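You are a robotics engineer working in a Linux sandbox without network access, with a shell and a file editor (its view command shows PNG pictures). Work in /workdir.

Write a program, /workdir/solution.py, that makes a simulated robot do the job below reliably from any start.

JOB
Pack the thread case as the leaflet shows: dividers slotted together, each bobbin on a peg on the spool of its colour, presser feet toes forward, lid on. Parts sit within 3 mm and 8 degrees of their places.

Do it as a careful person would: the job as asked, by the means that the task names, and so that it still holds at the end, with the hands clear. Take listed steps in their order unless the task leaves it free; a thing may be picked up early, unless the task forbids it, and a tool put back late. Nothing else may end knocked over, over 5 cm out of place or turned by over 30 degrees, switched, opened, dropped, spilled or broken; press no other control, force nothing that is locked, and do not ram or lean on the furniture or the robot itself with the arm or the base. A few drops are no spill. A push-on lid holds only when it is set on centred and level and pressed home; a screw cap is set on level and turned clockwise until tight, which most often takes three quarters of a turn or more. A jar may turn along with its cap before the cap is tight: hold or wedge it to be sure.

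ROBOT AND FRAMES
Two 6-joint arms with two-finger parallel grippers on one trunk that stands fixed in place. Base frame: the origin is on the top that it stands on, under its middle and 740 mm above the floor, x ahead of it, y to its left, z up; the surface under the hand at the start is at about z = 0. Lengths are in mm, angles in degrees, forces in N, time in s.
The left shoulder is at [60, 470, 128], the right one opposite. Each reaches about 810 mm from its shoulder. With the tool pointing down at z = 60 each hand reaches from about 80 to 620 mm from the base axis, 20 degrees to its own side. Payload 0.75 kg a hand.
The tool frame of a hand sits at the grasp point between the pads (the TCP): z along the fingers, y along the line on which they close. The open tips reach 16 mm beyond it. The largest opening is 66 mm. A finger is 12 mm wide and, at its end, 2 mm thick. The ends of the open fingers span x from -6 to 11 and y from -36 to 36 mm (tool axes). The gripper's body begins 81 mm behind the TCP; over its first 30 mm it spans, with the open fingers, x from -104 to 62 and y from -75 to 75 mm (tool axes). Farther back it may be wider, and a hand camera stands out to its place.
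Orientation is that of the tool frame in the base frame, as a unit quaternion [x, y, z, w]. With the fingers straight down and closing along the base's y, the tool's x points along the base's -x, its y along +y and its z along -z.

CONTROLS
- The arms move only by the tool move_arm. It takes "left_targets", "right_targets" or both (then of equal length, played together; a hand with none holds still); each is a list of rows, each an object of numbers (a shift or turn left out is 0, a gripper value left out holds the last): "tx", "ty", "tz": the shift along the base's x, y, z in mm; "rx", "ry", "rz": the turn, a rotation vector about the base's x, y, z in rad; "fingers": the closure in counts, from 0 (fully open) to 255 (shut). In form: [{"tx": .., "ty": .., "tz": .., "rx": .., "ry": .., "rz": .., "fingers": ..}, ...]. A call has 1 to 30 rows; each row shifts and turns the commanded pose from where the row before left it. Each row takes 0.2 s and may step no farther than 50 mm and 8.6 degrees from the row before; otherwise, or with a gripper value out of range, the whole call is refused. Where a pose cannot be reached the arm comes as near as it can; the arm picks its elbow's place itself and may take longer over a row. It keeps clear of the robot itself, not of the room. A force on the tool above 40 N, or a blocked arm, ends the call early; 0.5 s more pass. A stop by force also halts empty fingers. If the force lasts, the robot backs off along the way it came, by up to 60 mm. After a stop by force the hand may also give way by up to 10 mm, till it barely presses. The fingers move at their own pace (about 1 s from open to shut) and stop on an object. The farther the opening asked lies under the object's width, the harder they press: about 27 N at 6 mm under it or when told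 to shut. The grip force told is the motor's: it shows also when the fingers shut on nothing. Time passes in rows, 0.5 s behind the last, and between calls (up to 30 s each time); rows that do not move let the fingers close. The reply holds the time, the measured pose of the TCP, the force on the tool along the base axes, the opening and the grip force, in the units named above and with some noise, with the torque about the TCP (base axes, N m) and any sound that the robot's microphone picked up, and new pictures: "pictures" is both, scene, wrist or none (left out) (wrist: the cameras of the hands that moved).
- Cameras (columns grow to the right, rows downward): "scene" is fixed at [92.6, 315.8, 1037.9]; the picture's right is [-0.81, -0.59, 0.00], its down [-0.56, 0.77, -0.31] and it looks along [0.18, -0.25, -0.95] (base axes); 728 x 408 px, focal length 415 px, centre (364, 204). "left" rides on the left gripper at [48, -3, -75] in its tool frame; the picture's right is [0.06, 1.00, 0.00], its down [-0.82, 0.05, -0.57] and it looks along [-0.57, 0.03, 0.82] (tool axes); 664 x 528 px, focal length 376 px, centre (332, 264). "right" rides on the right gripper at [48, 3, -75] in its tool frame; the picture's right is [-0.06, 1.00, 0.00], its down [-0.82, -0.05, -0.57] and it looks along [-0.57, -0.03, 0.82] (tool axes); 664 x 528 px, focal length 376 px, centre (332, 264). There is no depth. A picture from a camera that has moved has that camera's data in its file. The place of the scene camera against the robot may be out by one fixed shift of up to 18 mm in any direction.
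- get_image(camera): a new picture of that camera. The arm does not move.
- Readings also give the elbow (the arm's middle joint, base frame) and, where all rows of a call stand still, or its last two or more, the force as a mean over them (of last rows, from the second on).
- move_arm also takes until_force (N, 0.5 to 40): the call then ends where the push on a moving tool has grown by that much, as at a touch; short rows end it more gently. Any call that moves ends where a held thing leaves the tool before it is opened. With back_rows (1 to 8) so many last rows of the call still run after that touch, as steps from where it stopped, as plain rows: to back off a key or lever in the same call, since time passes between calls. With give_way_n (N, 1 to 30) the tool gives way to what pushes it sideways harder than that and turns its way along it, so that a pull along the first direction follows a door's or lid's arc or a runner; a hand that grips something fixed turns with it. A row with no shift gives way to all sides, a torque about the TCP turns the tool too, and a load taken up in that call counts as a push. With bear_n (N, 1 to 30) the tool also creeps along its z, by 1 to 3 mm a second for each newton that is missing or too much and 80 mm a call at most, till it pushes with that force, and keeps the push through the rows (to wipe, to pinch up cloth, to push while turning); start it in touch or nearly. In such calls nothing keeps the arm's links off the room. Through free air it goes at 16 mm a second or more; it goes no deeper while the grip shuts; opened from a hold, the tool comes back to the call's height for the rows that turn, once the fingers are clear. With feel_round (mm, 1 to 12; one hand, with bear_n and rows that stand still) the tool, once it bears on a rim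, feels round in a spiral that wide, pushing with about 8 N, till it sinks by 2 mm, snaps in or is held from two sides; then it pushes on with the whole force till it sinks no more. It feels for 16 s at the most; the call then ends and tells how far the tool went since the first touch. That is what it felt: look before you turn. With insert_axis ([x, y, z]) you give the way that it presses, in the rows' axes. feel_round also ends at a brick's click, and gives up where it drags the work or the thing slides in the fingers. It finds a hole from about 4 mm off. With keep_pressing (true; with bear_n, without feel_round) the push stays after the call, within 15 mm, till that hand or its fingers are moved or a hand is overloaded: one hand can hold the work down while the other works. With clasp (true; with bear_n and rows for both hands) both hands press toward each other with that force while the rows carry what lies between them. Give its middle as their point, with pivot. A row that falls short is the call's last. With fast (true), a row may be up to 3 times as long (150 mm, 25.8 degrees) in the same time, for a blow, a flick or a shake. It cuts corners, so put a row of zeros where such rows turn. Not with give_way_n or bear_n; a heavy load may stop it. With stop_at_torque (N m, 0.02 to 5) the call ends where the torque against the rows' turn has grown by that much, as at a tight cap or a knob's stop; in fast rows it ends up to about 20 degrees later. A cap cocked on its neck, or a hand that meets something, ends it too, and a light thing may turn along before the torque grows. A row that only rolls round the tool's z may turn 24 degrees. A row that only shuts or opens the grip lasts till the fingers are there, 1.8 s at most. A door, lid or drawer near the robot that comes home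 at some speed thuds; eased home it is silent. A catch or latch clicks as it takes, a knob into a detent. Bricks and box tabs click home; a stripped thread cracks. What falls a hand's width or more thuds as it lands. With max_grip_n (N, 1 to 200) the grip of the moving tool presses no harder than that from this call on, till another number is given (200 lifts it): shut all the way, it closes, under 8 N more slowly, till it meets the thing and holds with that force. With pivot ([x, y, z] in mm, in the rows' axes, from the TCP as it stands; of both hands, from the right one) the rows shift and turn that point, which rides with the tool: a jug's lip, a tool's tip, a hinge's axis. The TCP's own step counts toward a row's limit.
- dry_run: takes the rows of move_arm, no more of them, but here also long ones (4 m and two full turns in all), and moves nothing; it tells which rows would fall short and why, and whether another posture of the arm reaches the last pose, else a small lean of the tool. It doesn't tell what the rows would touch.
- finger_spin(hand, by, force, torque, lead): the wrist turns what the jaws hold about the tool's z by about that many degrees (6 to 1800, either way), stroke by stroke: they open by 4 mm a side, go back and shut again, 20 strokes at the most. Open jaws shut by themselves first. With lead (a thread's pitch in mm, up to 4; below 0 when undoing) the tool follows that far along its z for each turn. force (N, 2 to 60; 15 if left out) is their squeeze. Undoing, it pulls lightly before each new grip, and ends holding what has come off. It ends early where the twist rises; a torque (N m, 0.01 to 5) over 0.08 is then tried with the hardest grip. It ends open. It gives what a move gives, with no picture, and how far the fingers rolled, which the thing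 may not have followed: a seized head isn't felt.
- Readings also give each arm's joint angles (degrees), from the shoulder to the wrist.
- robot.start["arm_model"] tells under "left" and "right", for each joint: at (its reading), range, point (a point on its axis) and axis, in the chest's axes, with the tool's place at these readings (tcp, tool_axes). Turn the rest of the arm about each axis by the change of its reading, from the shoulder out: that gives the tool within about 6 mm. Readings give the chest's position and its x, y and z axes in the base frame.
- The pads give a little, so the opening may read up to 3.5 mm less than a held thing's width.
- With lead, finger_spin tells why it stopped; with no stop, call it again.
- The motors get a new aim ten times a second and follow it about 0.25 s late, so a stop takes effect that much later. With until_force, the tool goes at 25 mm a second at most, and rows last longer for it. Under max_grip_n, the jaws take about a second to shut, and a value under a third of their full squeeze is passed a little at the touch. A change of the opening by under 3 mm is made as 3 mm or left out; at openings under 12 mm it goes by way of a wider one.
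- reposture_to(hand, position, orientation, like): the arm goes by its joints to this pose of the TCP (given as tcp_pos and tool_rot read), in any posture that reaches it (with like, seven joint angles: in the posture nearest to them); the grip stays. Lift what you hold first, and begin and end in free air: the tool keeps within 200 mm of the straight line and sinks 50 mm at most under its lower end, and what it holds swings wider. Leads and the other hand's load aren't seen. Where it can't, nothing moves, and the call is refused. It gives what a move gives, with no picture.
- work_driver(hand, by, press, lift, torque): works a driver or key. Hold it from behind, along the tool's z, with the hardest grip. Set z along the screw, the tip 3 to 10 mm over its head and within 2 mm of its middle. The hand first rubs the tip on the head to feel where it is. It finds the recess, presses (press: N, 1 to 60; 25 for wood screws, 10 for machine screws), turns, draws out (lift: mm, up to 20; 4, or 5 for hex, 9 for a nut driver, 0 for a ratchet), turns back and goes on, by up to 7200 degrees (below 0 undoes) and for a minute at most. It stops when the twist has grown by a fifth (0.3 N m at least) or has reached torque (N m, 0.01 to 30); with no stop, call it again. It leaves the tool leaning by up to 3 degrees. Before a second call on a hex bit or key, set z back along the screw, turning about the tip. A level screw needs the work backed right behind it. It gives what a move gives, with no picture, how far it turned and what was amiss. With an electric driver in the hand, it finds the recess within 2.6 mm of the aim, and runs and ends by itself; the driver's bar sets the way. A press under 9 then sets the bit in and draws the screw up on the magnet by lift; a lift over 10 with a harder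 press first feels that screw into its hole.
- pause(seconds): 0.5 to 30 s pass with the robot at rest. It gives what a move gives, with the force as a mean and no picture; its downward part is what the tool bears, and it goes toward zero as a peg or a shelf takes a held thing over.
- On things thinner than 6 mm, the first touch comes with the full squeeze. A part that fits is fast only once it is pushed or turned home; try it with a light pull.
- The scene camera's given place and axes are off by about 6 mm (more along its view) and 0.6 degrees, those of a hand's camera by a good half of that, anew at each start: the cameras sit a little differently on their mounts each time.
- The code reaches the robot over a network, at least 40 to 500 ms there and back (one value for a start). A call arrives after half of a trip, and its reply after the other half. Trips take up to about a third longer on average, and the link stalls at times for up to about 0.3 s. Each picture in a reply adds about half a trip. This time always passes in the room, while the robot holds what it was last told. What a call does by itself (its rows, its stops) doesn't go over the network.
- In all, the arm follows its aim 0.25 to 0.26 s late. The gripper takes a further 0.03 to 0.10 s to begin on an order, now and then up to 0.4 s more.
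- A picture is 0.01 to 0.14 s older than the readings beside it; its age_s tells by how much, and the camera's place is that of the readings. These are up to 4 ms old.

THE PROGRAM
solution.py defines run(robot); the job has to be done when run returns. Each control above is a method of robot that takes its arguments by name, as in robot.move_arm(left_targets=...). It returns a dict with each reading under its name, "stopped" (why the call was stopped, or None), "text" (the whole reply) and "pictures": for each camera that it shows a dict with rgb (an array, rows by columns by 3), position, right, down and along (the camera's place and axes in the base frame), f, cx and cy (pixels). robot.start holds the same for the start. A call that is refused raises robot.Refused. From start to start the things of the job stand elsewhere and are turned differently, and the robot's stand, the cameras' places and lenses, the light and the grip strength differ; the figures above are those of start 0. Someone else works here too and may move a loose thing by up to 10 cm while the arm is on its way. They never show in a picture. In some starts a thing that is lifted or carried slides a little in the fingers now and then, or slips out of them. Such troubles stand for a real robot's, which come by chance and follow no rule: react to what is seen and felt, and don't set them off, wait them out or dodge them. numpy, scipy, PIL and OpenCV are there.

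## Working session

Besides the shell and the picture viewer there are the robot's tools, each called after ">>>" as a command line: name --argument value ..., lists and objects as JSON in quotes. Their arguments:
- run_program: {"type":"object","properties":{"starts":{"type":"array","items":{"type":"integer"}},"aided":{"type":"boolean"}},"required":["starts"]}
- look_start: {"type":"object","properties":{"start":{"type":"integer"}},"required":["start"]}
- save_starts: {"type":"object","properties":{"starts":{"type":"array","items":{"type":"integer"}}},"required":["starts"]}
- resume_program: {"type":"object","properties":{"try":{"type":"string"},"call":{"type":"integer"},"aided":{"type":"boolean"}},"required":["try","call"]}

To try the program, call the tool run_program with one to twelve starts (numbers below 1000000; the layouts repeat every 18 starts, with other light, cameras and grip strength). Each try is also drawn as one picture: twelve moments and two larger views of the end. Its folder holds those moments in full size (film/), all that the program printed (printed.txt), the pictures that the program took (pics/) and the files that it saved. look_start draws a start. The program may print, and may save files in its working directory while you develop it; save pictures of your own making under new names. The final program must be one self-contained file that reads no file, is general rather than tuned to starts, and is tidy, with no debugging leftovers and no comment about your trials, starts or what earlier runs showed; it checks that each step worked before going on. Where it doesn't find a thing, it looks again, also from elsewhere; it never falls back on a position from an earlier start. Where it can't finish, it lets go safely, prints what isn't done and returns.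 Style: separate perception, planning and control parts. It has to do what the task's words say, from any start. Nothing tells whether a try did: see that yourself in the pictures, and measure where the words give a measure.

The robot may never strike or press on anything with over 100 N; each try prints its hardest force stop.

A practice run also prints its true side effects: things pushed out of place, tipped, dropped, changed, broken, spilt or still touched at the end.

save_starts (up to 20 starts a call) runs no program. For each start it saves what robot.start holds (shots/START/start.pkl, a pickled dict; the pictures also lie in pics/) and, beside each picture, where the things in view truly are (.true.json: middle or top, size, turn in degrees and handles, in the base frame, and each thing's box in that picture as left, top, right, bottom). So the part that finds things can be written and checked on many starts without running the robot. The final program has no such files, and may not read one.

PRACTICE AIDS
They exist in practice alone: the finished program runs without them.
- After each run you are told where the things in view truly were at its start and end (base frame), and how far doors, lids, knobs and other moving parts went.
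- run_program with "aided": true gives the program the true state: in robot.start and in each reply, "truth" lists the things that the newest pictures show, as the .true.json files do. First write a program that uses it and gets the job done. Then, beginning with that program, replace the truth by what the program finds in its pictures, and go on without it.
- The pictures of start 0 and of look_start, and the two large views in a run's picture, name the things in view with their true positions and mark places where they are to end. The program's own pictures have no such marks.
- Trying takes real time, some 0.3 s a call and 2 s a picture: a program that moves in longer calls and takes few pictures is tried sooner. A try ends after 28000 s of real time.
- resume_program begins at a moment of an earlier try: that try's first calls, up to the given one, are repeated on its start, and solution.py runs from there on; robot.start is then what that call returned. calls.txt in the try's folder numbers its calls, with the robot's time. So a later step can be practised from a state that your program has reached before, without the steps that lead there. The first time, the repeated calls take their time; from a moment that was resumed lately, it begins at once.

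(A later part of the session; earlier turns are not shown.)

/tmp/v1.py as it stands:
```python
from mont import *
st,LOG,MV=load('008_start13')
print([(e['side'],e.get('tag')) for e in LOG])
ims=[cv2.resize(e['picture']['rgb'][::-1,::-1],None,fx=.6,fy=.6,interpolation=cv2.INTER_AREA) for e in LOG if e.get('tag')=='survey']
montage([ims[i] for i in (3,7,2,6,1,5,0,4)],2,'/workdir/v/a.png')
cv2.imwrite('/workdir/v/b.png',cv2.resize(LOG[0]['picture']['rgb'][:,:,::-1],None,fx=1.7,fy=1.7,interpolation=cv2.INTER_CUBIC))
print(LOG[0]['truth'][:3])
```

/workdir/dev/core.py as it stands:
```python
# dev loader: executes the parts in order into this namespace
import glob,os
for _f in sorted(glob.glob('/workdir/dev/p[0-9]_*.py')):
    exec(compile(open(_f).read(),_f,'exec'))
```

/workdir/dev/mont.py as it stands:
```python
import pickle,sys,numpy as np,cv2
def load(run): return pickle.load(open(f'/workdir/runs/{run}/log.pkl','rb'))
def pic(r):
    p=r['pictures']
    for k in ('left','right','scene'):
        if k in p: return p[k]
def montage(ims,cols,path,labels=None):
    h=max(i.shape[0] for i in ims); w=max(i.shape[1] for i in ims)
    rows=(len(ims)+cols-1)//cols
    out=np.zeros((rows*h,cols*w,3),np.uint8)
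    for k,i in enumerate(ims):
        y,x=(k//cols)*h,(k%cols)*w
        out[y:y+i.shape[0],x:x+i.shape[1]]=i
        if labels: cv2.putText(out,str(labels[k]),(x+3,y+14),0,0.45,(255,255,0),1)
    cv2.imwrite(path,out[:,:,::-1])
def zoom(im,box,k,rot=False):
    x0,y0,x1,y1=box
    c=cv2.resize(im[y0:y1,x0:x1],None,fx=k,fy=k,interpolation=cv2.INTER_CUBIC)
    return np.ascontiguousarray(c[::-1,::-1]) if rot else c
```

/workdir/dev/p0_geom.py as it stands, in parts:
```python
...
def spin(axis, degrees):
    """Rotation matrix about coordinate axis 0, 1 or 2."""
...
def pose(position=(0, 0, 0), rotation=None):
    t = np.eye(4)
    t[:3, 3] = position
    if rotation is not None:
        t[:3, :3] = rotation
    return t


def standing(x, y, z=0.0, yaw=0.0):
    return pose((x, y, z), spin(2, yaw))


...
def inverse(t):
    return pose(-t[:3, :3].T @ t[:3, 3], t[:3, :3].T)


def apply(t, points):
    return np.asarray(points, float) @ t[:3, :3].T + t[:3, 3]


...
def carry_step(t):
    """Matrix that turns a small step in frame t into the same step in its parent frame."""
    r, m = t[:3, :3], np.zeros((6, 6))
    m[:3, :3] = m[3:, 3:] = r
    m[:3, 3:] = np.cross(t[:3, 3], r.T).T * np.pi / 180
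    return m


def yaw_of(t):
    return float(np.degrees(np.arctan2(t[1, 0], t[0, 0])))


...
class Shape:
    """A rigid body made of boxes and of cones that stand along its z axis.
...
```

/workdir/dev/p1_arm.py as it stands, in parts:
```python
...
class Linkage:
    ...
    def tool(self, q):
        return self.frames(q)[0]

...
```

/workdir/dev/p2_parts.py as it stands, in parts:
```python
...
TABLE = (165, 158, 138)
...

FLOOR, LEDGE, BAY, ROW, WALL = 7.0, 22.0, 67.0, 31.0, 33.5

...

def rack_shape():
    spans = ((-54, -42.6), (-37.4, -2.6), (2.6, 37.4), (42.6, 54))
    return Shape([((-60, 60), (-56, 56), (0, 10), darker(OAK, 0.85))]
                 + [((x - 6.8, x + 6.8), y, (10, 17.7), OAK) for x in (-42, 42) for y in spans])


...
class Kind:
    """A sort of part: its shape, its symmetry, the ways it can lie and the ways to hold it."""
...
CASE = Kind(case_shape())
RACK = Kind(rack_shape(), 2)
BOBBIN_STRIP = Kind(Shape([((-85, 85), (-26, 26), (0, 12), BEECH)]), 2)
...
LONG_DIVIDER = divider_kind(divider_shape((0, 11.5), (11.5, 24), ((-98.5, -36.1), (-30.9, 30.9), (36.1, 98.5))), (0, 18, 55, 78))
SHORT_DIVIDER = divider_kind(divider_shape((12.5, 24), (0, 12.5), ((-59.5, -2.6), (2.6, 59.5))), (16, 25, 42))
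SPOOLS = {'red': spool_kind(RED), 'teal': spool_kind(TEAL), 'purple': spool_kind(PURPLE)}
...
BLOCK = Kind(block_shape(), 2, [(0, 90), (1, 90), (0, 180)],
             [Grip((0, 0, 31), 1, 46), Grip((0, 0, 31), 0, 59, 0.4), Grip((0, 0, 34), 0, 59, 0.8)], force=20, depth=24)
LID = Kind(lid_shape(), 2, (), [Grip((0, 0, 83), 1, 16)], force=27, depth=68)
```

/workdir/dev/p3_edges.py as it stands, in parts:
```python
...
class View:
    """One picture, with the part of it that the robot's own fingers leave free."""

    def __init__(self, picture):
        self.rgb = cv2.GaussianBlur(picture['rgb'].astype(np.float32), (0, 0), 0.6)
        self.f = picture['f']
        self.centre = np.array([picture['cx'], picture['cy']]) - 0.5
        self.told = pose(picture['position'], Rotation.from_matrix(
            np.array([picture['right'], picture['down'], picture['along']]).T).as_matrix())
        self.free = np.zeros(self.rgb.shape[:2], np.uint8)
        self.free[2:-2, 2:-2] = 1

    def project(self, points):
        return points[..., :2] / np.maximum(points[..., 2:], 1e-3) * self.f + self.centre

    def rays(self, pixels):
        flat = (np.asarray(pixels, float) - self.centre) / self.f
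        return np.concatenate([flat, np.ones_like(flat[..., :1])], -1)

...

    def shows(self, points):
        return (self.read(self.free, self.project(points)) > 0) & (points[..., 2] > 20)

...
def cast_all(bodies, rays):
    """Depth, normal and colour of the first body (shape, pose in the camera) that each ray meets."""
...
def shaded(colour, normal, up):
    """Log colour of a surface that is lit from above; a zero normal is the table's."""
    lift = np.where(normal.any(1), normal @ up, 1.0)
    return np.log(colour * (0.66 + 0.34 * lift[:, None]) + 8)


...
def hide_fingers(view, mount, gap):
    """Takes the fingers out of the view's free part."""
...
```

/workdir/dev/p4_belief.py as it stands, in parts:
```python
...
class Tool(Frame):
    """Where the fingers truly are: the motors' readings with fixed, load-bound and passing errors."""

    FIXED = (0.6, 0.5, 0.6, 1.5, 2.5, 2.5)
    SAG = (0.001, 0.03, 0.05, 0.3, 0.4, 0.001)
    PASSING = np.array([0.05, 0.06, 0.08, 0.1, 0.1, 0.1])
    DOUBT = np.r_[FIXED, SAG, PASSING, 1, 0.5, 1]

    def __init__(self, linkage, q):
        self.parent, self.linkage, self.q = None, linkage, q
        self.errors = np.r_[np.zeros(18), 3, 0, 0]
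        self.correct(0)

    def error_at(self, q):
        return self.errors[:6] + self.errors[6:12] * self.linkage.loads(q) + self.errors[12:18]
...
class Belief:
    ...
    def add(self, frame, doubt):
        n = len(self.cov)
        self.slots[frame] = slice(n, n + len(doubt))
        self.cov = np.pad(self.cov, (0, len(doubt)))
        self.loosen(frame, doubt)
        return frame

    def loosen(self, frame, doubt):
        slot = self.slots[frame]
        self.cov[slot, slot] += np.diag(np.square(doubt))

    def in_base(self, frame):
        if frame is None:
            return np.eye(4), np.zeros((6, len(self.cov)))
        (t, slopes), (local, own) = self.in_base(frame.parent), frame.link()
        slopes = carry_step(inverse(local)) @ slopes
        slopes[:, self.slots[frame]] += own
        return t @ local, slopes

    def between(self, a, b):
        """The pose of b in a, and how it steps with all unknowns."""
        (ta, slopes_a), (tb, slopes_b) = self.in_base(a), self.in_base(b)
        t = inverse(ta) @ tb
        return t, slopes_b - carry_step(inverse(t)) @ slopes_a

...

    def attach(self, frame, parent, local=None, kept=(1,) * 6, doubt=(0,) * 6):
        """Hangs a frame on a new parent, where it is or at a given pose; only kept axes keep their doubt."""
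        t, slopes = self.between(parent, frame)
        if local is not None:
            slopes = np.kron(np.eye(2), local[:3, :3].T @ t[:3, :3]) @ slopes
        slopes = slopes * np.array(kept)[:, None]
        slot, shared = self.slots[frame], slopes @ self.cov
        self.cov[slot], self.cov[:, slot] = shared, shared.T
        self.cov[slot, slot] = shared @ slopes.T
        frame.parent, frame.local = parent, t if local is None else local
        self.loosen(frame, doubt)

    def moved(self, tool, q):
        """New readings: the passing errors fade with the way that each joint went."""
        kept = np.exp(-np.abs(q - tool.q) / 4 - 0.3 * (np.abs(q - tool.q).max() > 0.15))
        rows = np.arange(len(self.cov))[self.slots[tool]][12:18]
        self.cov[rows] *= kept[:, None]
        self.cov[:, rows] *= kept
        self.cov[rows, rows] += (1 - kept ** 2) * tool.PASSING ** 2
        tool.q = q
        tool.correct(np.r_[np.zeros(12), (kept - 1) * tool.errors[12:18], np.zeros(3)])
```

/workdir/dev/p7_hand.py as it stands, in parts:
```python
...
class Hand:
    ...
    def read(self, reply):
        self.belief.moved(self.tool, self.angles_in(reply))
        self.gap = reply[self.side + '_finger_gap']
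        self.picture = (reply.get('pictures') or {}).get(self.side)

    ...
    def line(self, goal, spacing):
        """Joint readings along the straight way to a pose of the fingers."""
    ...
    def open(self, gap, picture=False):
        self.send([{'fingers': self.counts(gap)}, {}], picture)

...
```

```bash
cd /workdir/dev; echo $PYTHONPATH; sed -i '1i import sys; sys.path.insert(0,"/workdir/dev")' /tmp/v1.py; python /tmp/v1.py
```

```text
[('scene', None), ('left', 'survey'), ('left', 'survey'), ('left', 'survey'), ('left', 'survey'), ('left', 'near'), ('left', 'near'), ('left', 'near'), ('left', 'near'), ('right', 'survey'), ('right', 'survey'), ('right', 'survey'), ('right', 'survey'), ('right', 'near'), ('right', 'near'), ('right', 'near'), ('right', 'near')]
[{'name': 'thread case', 'centre': [276.0, 51.0, 15.0], 'size': [215.0, 138.0, 30.0], 'yaw': -29.0, 'tilt': 0, 'foot_top_z': [0.0, 30.0]}, {'name': 'long divider', 'centre': [455.0, 338.0, 22.0], 'size': [197.0, 4.0, 24.0], 'yaw': -119.0, 'tilt': 0, 'foot_top_z': [10.0, 34.0]}, {'name': 'short divider', 'centre': [385.0, 377.0, 22.0], 'size': [119.0, 4.0, 24.0], 'yaw': -119.0, 'tilt': 0, 'foot_top_z': [10.0, 34.0]}]
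```

View /workdir/v/a.png

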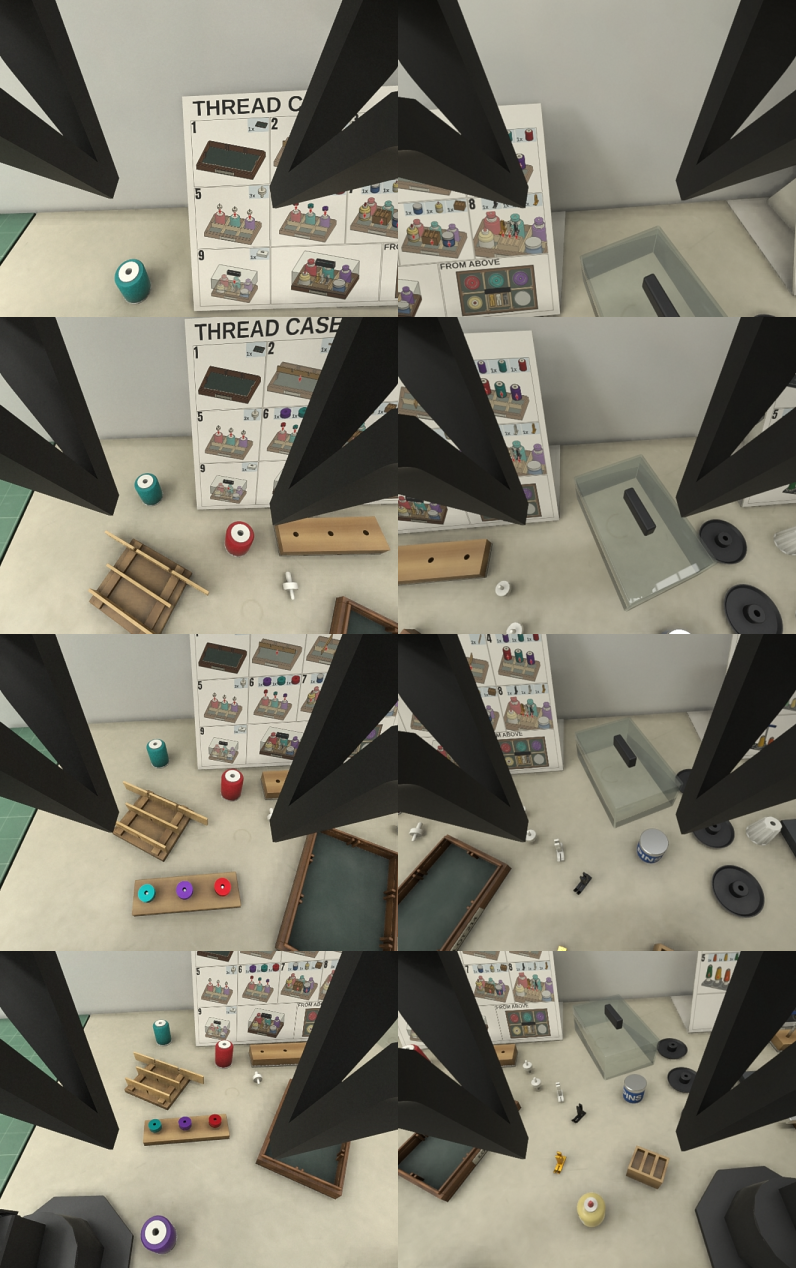

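View /workdir/v/b.png

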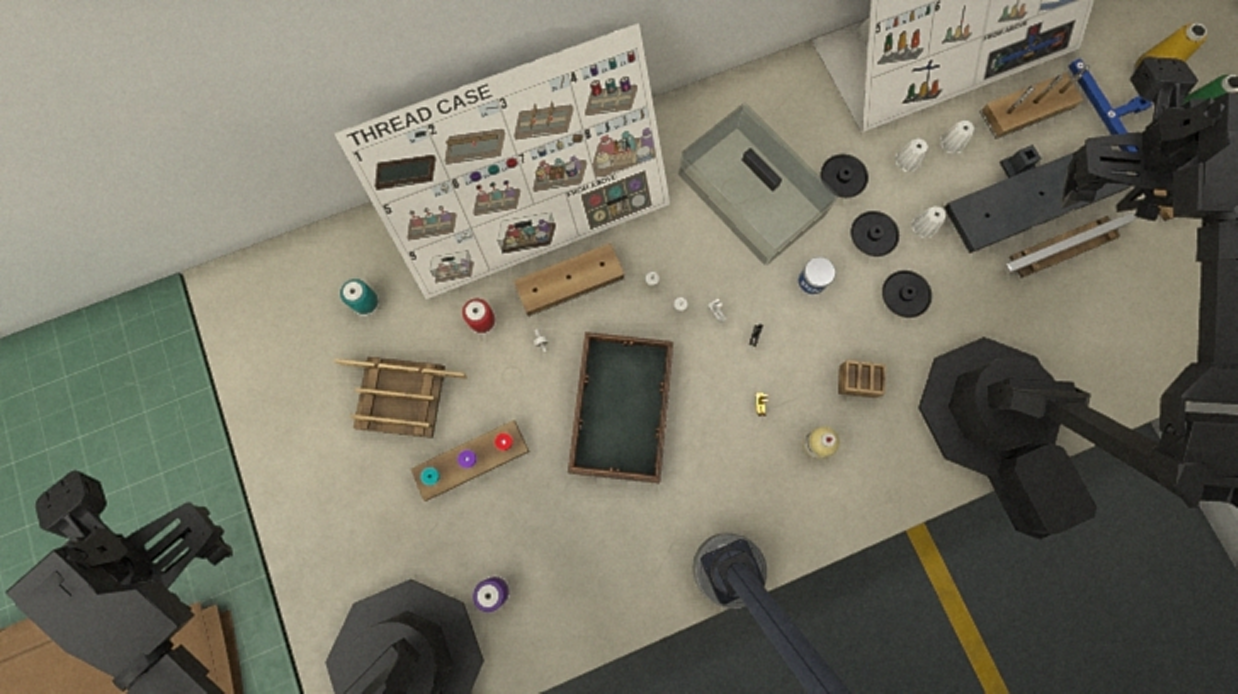

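```bash
cd /workdir/dev; cat > /tmp/v2.py <<'E'
import sys; sys.path.insert(0,"/workdir/dev")
from dimfit import *
for run in ('007_start0','008_start1','008_start3','008_start6','008_start10','008_start11','008_start13'):
    st,LOG,MV=load(run); out=[]
    for e in LOG:
        v=View(e['picture'])
        g=np.stack(np.meshgrid(np.arange(40,520,8),np.arange(-350,350,8),[0]),-1).reshape(-1,3)
        c=apply(inverse(v.told),g)
        if e['side']!='scene':
            sg=1 if e['side']=='left' else -1
            hide_fingers(v,pose((49,-2.7*sg,-72.8),spin(0,-2.41*sg)@spin(1,-35.03)@spin(2,90-4.2*sg)),65.9)
        c=c[v.shows(c)]
        out.append(np.median(v.read(v.rgb,v.project(c)),0).round().astype(int).tolist() if len(c)>50 else None)
    print(run,*[out[i] for i in (0,1,2,3,5,7,8,9,10,11,15,16)])
st,LOG,MV=load('008_start13')
print({t['name'] for t in LOG[0]['truth']})
import json
seen={}
for s in range(18):
    for c in ('scene','left','right'):
        j=json.load(open(f'../shots/{s}/pics/000_{c}.true.json'))
        for t in (j if isinstance(j,list) else j.get('things',[])): seen.setdefault(t['name'],[]).append(t.get('size'))
print({k:(len(v),v[0]) for k,v in seen.items()})
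E
python /tmp/v2.py
```

```text
007_start0 [172, 162, 139] [154, 146, 126] [126, 110, 90] [151, 136, 113] [137, 122, 100] [151, 143, 122] [155, 143, 117] [186, 173, 146] [163, 154, 129] [171, 160, 136] [182, 170, 143] [158, 148, 126]
008_start1 [160, 166, 156] [163, 160, 145] [172, 171, 155] [156, 149, 132] [159, 150, 134] [168, 167, 151] [174, 171, 154] [155, 149, 135] [172, 170, 154] [148, 144, 131] [156, 151, 137] [151, 152, 140]
008_start3 [168, 158, 141] [170, 160, 143] [151, 142, 127] [142, 125, 100] [108, 93, 71] [149, 140, 124] [157, 147, 130] [177, 165, 147] [168, 158, 140] [130, 124, 108] [159, 148, 129] [156, 149, 132]
008_start6 [160, 154, 136] [139, 134, 118] [110, 97, 80] [111, 103, 88] [112, 99, 71] [134, 129, 114] [138, 134, 116] [146, 144, 127] [126, 122, 106] [124, 118, 103] [136, 134, 119] [143, 141, 124]
008_start10 [157, 148, 133] [136, 127, 113] [143, 133, 118] [111, 102, 88] [131, 118, 103] [139, 131, 116] [137, 126, 111] [151, 143, 127] [144, 136, 119] [145, 136, 120] [129, 123, 107] [132, 130, 115]
008_start11 [176, 170, 149] [181, 177, 155] [171, 168, 146] [158, 152, 132] [153, 139, 118] [171, 169, 148] [184, 181, 157] [155, 147, 129] [154, 146, 127] [148, 136, 118] [157, 150, 131] [151, 145, 126]
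008_start13 [160, 153, 132] [190, 183, 159] [158, 142, 118] [172, 163, 140] [160, 149, 128] [169, 163, 141] [160, 147, 122] [180, 174, 151] [161, 156, 136] [159, 152, 131] [148, 143, 125] [150, 149, 130]
{'red spool', 'red bobbin', 'long divider', 'foot block', 'teal bobbin', 'bobbin peg', 'short divider', 'purple bobbin', 'teal spool', 'gold presser foot', 'thread case', 'purple spool', 'white presser foot'}
{'thread case': (54, [215.0, 138.0, 30.0]), 'long divider': (54, [197.0, 4.0, 24.0]), 'short divider': (108, [119.0, 4.0, 24.0]), 'red spool': (54, [44.0, 42.0, 58.0]), 'bobbin peg': (159, [21.0, 21.0, 38.0]), 'red bobbin': (54, [25.0, 24.0, 11.0]), 'teal spool': (54, [44.0, 42.0, 58.0]), 'teal bobbin': (54, [25.0, 24.0, 11.0]), 'purple spool': (54, [44.0, 42.0, 58.0]), 'purple bobbin': (54, [25.0, 24.0, 11.0]), 'foot block': (54, [59.0, 46.0, 38.0]), 'gold presser foot': (48, [12.0, 36.0, 38.0]), 'white presser foot': (54, [12.0, 36.0, 38.0]), 'black presser foot': (6, [12.0, 36.0, 38.0]), 'oil bottle': (3, [42.0, 42.0, 78.0])}
```

```bash
cd /workdir/dev; cat > /tmp/v3.py <<'E'
import sys; sys.path.insert(0,"/workdir/dev")
from dimfit import *
# board corners from two scene pictures + wrist: quick triangulation by hand-picked pixels (start 13)
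st,LOG,MV=load('008_start13')
v=View(LOG[0]['picture'])
def ray(v,px): return v.told[:3,3],v.told[:3,:3]@v.rays(px)
def onz(px,z):
    o,d=ray(v,np.array(px)/1.7); return o+d*(z-o[2])/d[2]
a,b=onz((427,297),0),onz((668,205),0); print(a,b,np.linalg.norm(a-b))
for z in (200,220,240,260,280):
    c,d=onz((336,131),z),onz((639,24),z); print(z,c,d,np.linalg.norm(c-d))
print('lid',onz((762,168),98),'tin',onz((818,272),45),'oil',onz((822,442),40),'strip',onz((470,461),12),onz((570,277),26),'pole',onz((730,570),0))
print(onz((185,275),0),onz((300,690),0),onz((560,680),0),onz((915,525),0),onz((340,210),0),onz((800,50),0))
print([ (t['name'],t['centre']) for t in LOG[0]['truth']])
E
python /tmp/v3.py
```

```text
[534.15 291.47   0.  ] [ 536.36 -124.56    0.  ] 416.0411523560009
200 [729.68 302.86 200.  ] [ 730.11 -146.23  200.  ] 449.0904321159502
220 [715.99 299.04 220.  ] [ 716.41 -140.01  220.  ] 439.05264865336744
240 [702.29 295.22 240.  ] [ 702.71 -133.8   240.  ] 429.0148651907848
260 [688.6  291.39 260.  ] [ 689.   -127.58  260.  ] 418.97708172820217
280 [674.91 287.57 280.  ] [ 675.3  -121.37  280.  ] 408.93929826561947
lid [ 501.32 -256.43   98.  ] tin [ 331.54 -285.2    45.  ] oil [  94.04 -180.55   40.  ] strip [263.43 311.1   12.  ] [472.07  70.14  26.  ] pole [-25.21  12.46   0.  ]
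[713.06 639.26   0.  ] [ 52.13 641.2    0.  ] [-72.15 296.     0.  ] [ -68.73 -267.58    0.  ] [727.75 376.44   0.  ] [ 716.36 -446.87    0.  ]
[('thread case', [276.0, 51.0, 15.0]), ('long divider', [455.0, 338.0, 22.0]), ('short divider', [385.0, 377.0, 22.0]), ('short divider', [420.0, 358.0, 22.0]), ('red spool', [486.0, 200.0, 29.0]), ('bobbin peg', [419.0, 127.0, 10.0]), ('red bobbin', [292.0, 233.0, 30.0]), ('teal spool', [585.0, 360.0, 29.0]), ('bobbin peg', [387.0, -94.0, 19.0]), ('teal bobbin', [285.0, 348.0, 30.0]), ('purple spool', [99.0, 322.0, 29.0]), ('bobbin peg', [442.0, -70.0, 19.0]), ('purple bobbin', [288.0, 290.0, 30.0]), ('foot block', [174.0, -301.0, 19.0]), ('gold presser foot', [198.0, -147.0, 19.0]), ('white presser foot', [358.0, -146.0, 19.0])]
```

```bash
cd /workdir/dev; python - <<'E'
import re
s=open('p3_edges.py').read()
s=s.replace('''    def __init__(self, picture):
        self.rgb =''','''    def __init__(self, picture, camera):
        self.camera = camera
        self.rgb =''')
s=s.replace('''        self.told = pose(picture['position'], Rotation.from_matrix(
            np.array([picture['right'], picture['down'], picture['along']]).T).as_matrix())
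''','')
s=s.replace('''    def shows(self, points):''','''    def tones(self, points):
        """The log colours at which points in the camera's frame show."""
        return np.log(self.read(self.rgb, self.project(points)) + 8)

    def shows(self, points):''')
open('p3_edges.py','w').write(s)
s=open('p2_parts.py').read()
s=s.replace('''def rack_shape():''','''def leaflet_shape(half=208, length=304, lean=30):
    slant = pose(rotation=spin(0, -lean))
    return Shape([((-half, half), (0, 3), (z, z + length / 8), PAPER, slant) for z in np.arange(8) * length / 8])


def rack_shape():''')
s=s.replace("FLOOR, LEDGE,","PAPER = (195, 191, 175)\n\nFLOOR, LEDGE,",1)
s=s.replace("RACK = Kind(","LEAFLET = Kind(leaflet_shape())\nRACK = Kind(")
open('p2_parts.py','w').write(s)
s=open('p4_belief.py').read()
a=s.index('    def loosen(self'); b=s.index('    def in_base')
s=s[:a]+'''    def remove(self, frame):
        gone = self.slots.pop(frame)
        self.cov = np.delete(np.delete(self.cov, gone, 0), gone, 1)
        size = gone.stop - gone.start
        self.slots = {other: slice(slot.start - size, slot.stop - size) if slot.start > gone.start else slot
                      for other, slot in self.slots.items()}

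    def loosen(self, frame, doubt, about=None):
        """Adds doubt, along the frame's own axes or along those of a pose in it."""
        slot, turn = self.slots[frame], np.eye(len(doubt)) if about is None else carry_step(about)
        self.cov[slot, slot] += turn @ np.diag(np.square(doubt)) @ turn.T

'''+s[b:]
a=s.index('    def attach(self'); b=s.index('    def moved')
s=s[:a]+'''    def attach(self, frame, parent):
        """Hangs a frame on a new parent, right where it is."""
        t, slopes = self.between(parent, frame)
        slot, shared = self.slots[frame], slopes @ self.cov
        self.cov[slot], self.cov[:, slot] = shared, shared.T
        self.cov[slot, slot] = shared @ slopes.T
        frame.parent, frame.local = parent, t

    def put(self, frame, parent, local, doubt, about=None):
        """Forgets what was known of a frame and sets it at a pose in a parent."""
        if frame in self.slots:
            self.remove(frame)
        frame.parent, frame.local = parent, local
        self.loosen(self.add(frame, np.zeros(6)), doubt, about)

'''+s[b:]
s=s.replace('''        self.cov[rows, rows] += (1 - kept ** 2) * tool.PASSING ** 2
''','''        self.cov[rows, rows] += (1 - kept ** 2) * tool.PASSING ** 2
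        self.cov[rows - 12, rows - 12] += tool.DRIFT ** 2 * np.abs(q - tool.q)
''')
s=s.replace("    DOUBT = np.r_","    DRIFT = 0.015\n    DOUBT = np.r_")
open('p4_belief.py','w').write(s)
E
cat > p5_search.py <<'E'


# ============================================================================
# Perception: finding a shape by its colours
# ============================================================================

PLAIN = np.log(np.add(TABLE, 8))


def likeness(seen, expected):
    """Near 1 where a log colour can be the expected surface in some light, near 0 where it cannot."""
    off, tint = seen - expected, expected - expected.mean(-1, keepdims=True)
    light, rich = off.mean(-1), np.linalg.norm(tint, axis=-1)
    along = (off * tint).sum(-1) / (rich + 1e-6)
    across = np.maximum((off ** 2).sum(-1) - 3 * light ** 2 - along ** 2, 0)
    dim = np.maximum(PLAIN.mean() - expected.mean(-1), 0)
    misfit = ((light / (0.25 + 0.15 * dim + 0.15 * rich)) ** 2 + (along / (0.04 + 0.05 * dim + 0.3 * rich)) ** 2
              + across / (0.03 + 0.05 * dim + 0.12 * rich) ** 2)
    return 1 / (1 + misfit / 4) ** 2


def balance(view, bodies, up, pixels):
    """Takes out the camera's exposure and colour cast, going by the most common difference from the model."""
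    _, normal, colour = cast_all(bodies, view.rays(pixels))
    off = np.log((view.read(view.rgb, pixels) + 8)) - shaded(colour, normal, up)
    trust, cast = colour.mean(1) ** 2, np.zeros(3)
    for width in (0.4, 0.3, 0.2, 0.15, 0.12, 0.1):
        weight = trust * np.exp(-((off - cast) ** 2).sum(1) / (2 * width ** 2))
        cast = weight @ off / (weight.sum() + 2e4)
    view.rgb = view.rgb * np.exp(-1.05 * cast).astype(np.float32)


class Stencil:
    """How a group of bodies (shape, pose in the group) should look: points on and around it, with their colours."""

    def __init__(self, view, group, t, up, others=(), count=350):
        bodies = [(shape, t @ local) for shape, local in group]
        corners = view.project(np.vstack([apply(at, shape.hull) for shape, at in bodies]))
        low, high = np.clip(corners.min(0), -200, 900), np.clip(corners.max(0), -200, 900)
        step = max(np.sqrt(np.prod(high - low) / count), 0.9)
        grid = np.stack(np.meshgrid(*(np.arange(a - 3 * step, b + 3 * step, step) for a, b in zip(low, high))), -1)
        rays = view.rays(grid.reshape(-1, 2))
        depth, normal, colour = cast_all(bodies, rays)
        away, nearest = ndimage.distance_transform_edt(np.isinf(depth).reshape(grid.shape[:2]), return_indices=True)
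        away, nearest = away.ravel(), np.ravel_multi_index(np.maximum(nearest, 0), grid.shape[:2]).ravel()
        behind, facing, backdrop = cast_all(others, rays)
        keep = ((away == 0) | ((away * step > 1.3) & (away < 3))) & (behind > depth[nearest] - 1)
        self.view, self.inside = view, away[keep] == 0
        self.points = apply(inverse(t), rays[keep] * depth[nearest[keep], None])
        self.tones = shaded(colour, normal, up)[nearest[keep]]
        self.backdrop = shaded(backdrop, facing, up)[keep]
        _, which, counts = np.unique(colour[nearest[keep]].sum(1), return_inverse=True, return_counts=True)
        self.contrast = 1 - likeness(self.tones, self.backdrop)
        self.weight = (0.1 + self.contrast) / np.sqrt(counts[which] + 10)
        self.size = step * np.sqrt((away == 0).sum())
        self.open = self.inside.sum() / max((away == 0).sum(), 1)

    def scores(self, poses):
        """For each pose in the camera: the match (1 at best, 0 or less for none), and how much the view counts."""
        if self.inside.sum() < 4:
            return np.zeros((2, len(poses)))
        seen = self.points @ poses[:, :3, :3].transpose(0, 2, 1) + poses[:, None, :3, 3]
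        tones, shown = self.view.tones(seen), self.view.shows(seen)
        gain = likeness(tones, self.tones) - likeness(tones, self.backdrop)
        inner, outer = shown * self.weight * self.inside, shown & ~self.inside
        match = (inner * gain).sum(1) / (inner @ self.contrast + 1e-3)
        spill = (outer * np.maximum(gain, 0)).sum(1) / (outer.sum(1) + 1)
        share = self.open * (shown & self.inside).sum(1) / self.inside.sum()
        return np.array([match - 1.3 * spill, share ** 2 * min(self.size, 40)])


def spots(views, group, count, allowed):
    """Where on the table (x, y) the colours of a group of bodies gather, the strongest places first."""
    hull = np.vstack([apply(local, shape.hull) for shape, local in group])
    radius = np.linalg.norm(np.ptp(hull[:, :2], axis=0)) / 2
    cell = max(3.0, radius / 10)
    grid = np.stack(np.meshgrid(np.arange(*AREA[0], cell), np.arange(*AREA[1], cell), hull[:, 2].max() * 0.6), -1)[:, :, 0]
    colours = np.unique(np.vstack([shape.colours for shape, _ in group]), axis=0)
    total, looks = 0, 0.3
    for view, table in views:
        seen = apply(table, grid)
        tones, shown = view.tones(seen), view.shows(seen)
        best = np.max([likeness(tones, tone) for tone in np.log(0.9 * colours + 8)], 0)
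        total, looks = total + shown * np.maximum(best - likeness(tones, PLAIN), 0), looks + shown
    strength = total / looks * allowed(grid)
    width = radius / cell / 2.2
    strength = ndimage.gaussian_filter(strength, width) - 0.6 * ndimage.gaussian_filter(strength, 2.5 * width)
    peaks = (strength == ndimage.maximum_filter(strength, int(2 * width) | 1)) & (strength > 0.01)
    return grid[peaks][np.argsort(-strength[peaks])[:count], :2]


def slide(views, group, start, reach, yaws):
    """The best match of a group near a pose on the table, shifted within a reach and turned near the given yaws."""
    radius = max(np.linalg.norm(apply(local, shape.hull)[:, :2], axis=1).max() for shape, local in group)
    middle = apply(start @ group[0][1], group[0][0].middle)
    worth = [view.shows(apply(table, middle + radius * SPOKES)).mean() ** 2 * view.f / np.linalg.norm(apply(table, middle))
             for view, table in views]
    views = [views[i] for i in np.argsort(worth)[::-1][:3] if worth[i] > 0.02]

    def refine(t, rounds, count):
        stencils = [(Stencil(view, group, table @ t, table[:3, 2], count=count), table) for view, table in views]
        for span, ticks, turn in rounds:
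            shifts = np.linspace(-span, span, ticks)
            moves = [standing(x, y, 0, yaw) for x in shifts for y in shifts for yaw in np.unique([-turn, 0, turn])]
            poses = t @ np.array(moves)
            match, weight = np.transpose([stencil.scores(table @ poses) for stencil, table in stencils], (1, 0, 2))
            merit = (match * weight).sum(0) / (weight.sum(0) + 2)
            score, t = merit.max(), poses[merit.argmax()]
        return score, t

    if not views:
        return -1, start
    fine = max(radius / 6, 2.5)
    turn = 0 if len(yaws) == 1 else 7
    found = [refine(start @ standing(0, 0, 0, yaw), [(reach, int(2 * reach / fine) // 2 * 2 + 3, 0), (fine / 2, 3, turn)], 110)
             for yaw in yaws]
    found.sort(key=lambda each: -each[0])
    rounds = [(fine / share, 3, turn * 2 / share) for share in (2, 3, 5, 8)]
    return max((refine(t, rounds, 400) for _, t in found[:2]), key=lambda each: each[0])
E
python - <<'E'
s=open('/workdir/dev/p5_search.py').read()
s=s.replace("PLAIN = np.log(np.add(TABLE, 8))","""PLAIN = np.log(np.add(TABLE, 8))
AREA = (-40, 740), (-620, 640)
SPOKES = np.array([(0, 0, 0), (0.7, 0, 0), (-0.7, 0, 0), (0, 0.7, 0), (0, -0.7, 0)])""")
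open('/workdir/dev/p5_search.py','w').write(s)
E
cat > t6.py <<'E'
from core import *
import pickle,time,sys
from mont import *
np.set_printoptions(suppress=True,linewidth=200,precision=2)
def told(p): return pose(p['position'],Rotation.from_matrix(np.array([p['right'],p['down'],p['along']]).T).as_matrix())
for run in ('007_start0','008_start1','008_start3','008_start6','008_start10','008_start11','008_start13'):
    st,LOG,MV=load(run); p=LOG[0]['picture']; v=View(p,None); table=inverse(told(p))
    g=np.stack(np.meshgrid(np.arange(40,520,16),np.arange(-350,550,16),[0]),-1).reshape(-1,3)
    balance(v,[],table[:3,2],v.project(apply(table,g)))
    truth={t['name']:t for t in LOG[0]['truth']}
    print(run)
    for name,kind in (('thread case',CASE),('leaflet',LEAFLET),('lid',LID),('rack',RACK),('red spool',SPOOLS['red']),('foot block',BLOCK)):
        t0=time.time(); group=[(kind.shape,np.eye(4))]
        if kind is RACK: group+=[(SHORT_DIVIDER.shape,standing(0,0,10)),(SHORT_DIVIDER.shape,standing(0,-40,10)),(LONG_DIVIDER.shape,standing(0,40,10))]
        views=[(v,table)]
        yaws=[0] if kind.shape.round else np.arange(0,360 if kind in (RACK,LEAFLET) else 180,20)
        res=[slide(views,group,standing(*xy),kind.shape.radius*.45,yaws) for xy in spots(views,group,4,lambda g:1)]
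        res.sort(key=lambda r:-r[0])
        print('  ',name,[(round(s,2),*t[:2,3].round().astype(int).tolist(),round(yaw_of(t))) for s,t in res[:2]],truth.get(name,{}).get('centre'),truth.get(name,{}).get('yaw'),round(time.time()-t0,1))
E
python t6.py 2>&1 | sed 's/np.float64//g' | head -30
```

```text
007_start0
   thread case [((0.72), 344, 20, 88), ((0.38), 69, 457, 80)] [347.0, 40.0, 15.0] -92.0 0.3
   leaflet [((1.03), 772, 454, -85), ((1.0), 961, 93, -108)] None None 0.2
   lid [((0.35), 46, 418, -177), ((0.34), 14, -466, 176)] None None 0.3
   rack [((0.7), 403, 355, -88), ((0.17), 506, 36, -119)] None None 0.5
   red spool [((0.05), 345, -613, 0), ((0.04), 377, 590, 0)] [432.0, 192.0, 29.0] 88.0 0.1
   foot block [((0.67), 295, -312, 102), ((0.3), 491, -27, 1)] [298.0, -285.0, 19.0] -78.0 0.4
008_start1
   thread case [((0.74), 220, -35, 3), ((0.4), 63, -473, 131)] [210.0, -29.0, 15.0] 2.0 0.3
   leaflet [((0.65), 780, -577, -111), ((0.62), 855, -168, -113)] None None 0.2
   lid [((0.42), 52, -445, 1), ((0.35), 55, 462, 114)] None None 0.3
   rack [((0.71), 489, 221, -91), ((0.26), 200, 634, 179)] None None 0.4
   red spool [((0.04), 289, -528, 0), ((0.03), 147, 469, 0)] [432.0, 358.0, 29.0] -46.0 0.1
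   foot block [((0.29), 502, -6, 91), ((0.22), 501, 183, 7)] [341.0, -227.0, 19.0] 176.0 0.3
008_start3
   thread case [((0.68), 383, 28, 90), ((0.34), 78, -486, 69)] [376.0, 26.0, 15.0] 89.0 0.3
   leaflet [((0.67), 888, -482, -72), ((0.56), 835, 39, -122)] None None 0.2
   lid [((0.4), -120, -14, 90), ((0.33), 46, -451, 17)] None None 0.3
   rack [((0.71), 485, 334, -89), ((0.22), 505, 68, 58)] None None 0.4
   red spool [((0.02), 330, -587, 0), ((-0.0), 96, -391, 0)] [470.0, 450.0, 29.0] 65.0 0.1
   foot block [((0.34), 505, 114, 84), ((0.31), 495, 295, 4)] [44.0, -164.0, 19.0] -165.0 0.3
008_start6
   thread case [((0.72), 334, -5, 90), ((0.29), 676, 624, 89)] [330.0, -3.0, 15.0] -89.0 0.3
   leaflet [((1.2), 763, 665, -89), ((1.02), 825, 188, -61)] None None 0.3
   lid [((0.35), 35, -450, 5), ((0.34), 23, 444, -16)] None None 0.3
   rack [((0.71), 450, 244, -102), ((0.28), 106, 655, -84)] None None 0.5
   red spool [((0.3), 642, 256, 0), ((0.01), 137, 482, 0)] [634.0, 256.0, 29.0] -45.0 0.1
   foot block [((0.65), 392, -241, 89), ((0.35), 496, -105, 89)] [389.0, -236.0, 19.0] -90.0 0.3
008_start10
   thread case [((0.72), 251, -60, 61), ((0.3), 684, 592, 87)] [238.0, -37.0, 15.0] 62.0 0.3
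```

```bash
cd /workdir/dev; cat > /tmp/v4.py <<'E'
import sys; sys.path.insert(0,"/workdir/dev")
from mont import *
ims=[]
for r in ('008_start10','008_start6'):
    st,LOG,MV=load(r)
    ims.append(zoom(LOG[0]['picture']['rgb'],(160,10,460,250),2))
    ims.append(LOG[4]['picture']['rgb'][::-1,::-1][48:528,32:632])
montage(ims,2,'/workdir/v/a.png')
E
python /tmp/v4.py
```

```text
(no output)
```

View /workdir/v/a.png

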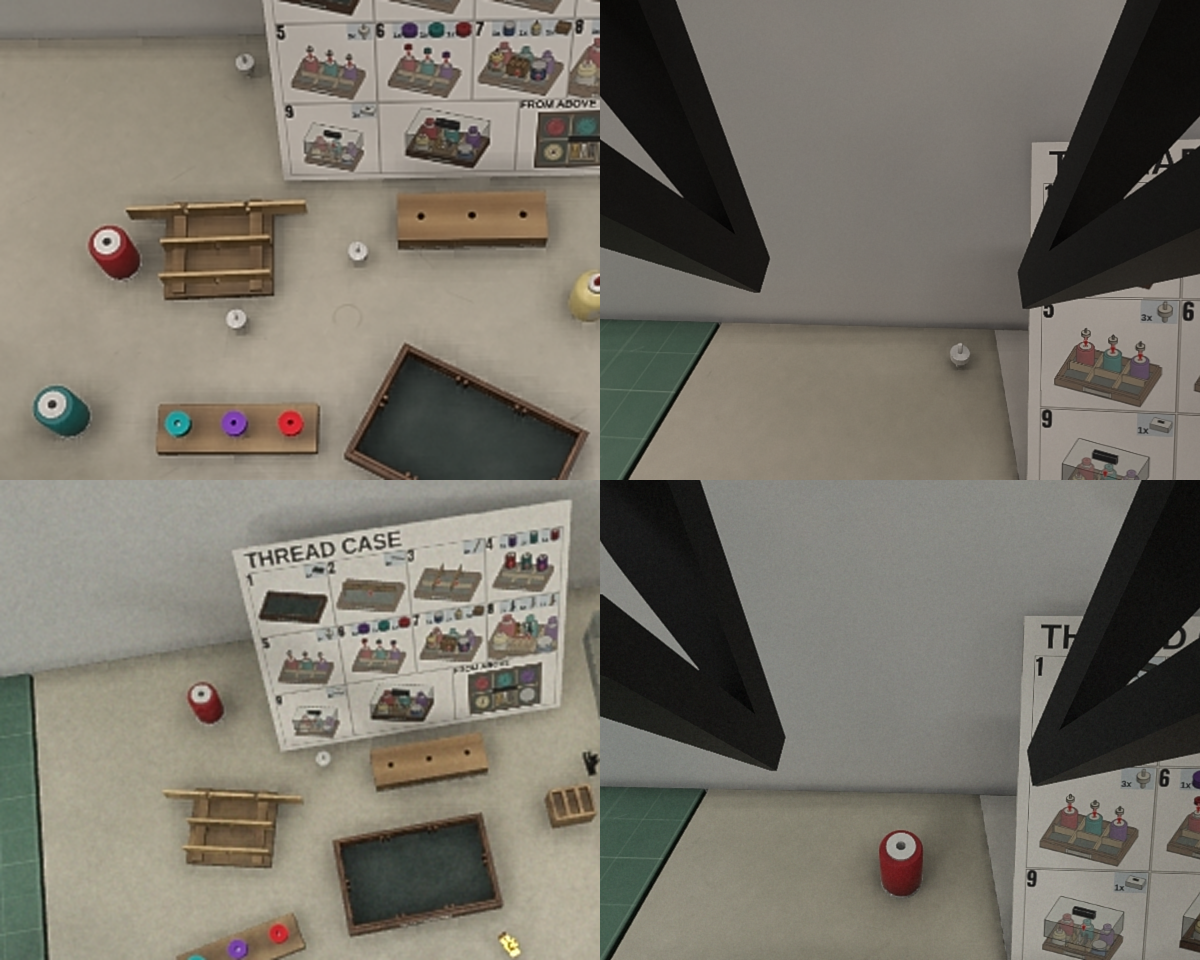

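```bash
cd /workdir/dev; cat > /tmp/v5.py <<'E'
import sys; sys.path.insert(0,"/workdir/dev")
from core import *
from mont import *
st,LOG,MV=load('008_start13'); im=LOG[0]['picture']['rgb']
src=np.float32([(336,131),(639,24),(668,205),(427,297)])/1.7-.2
H=cv2.getPerspectiveTransform(src,np.float32([(0,0),(832,0),(832,608),(0,608)]))
o=cv2.warpPerspective(im,H,(832,608),flags=cv2.INTER_CUBIC)
for x in range(16,832,100): cv2.line(o,(x,0),(x,608),(255,0,0),1); cv2.putText(o,str((x-416)//2),(x+2,600),0,.4,(255,0,0))
for y in range(8,608,100): cv2.line(o,(0,y),(832,y),(255,0,0),1); cv2.putText(o,str((608-y)//2),(2,y+12),0,.4,(255,0,0))
cv2.imwrite('/workdir/v/a.png',o[:,:,::-1])
E
python /tmp/v5.py
```

```text
(no output)
```

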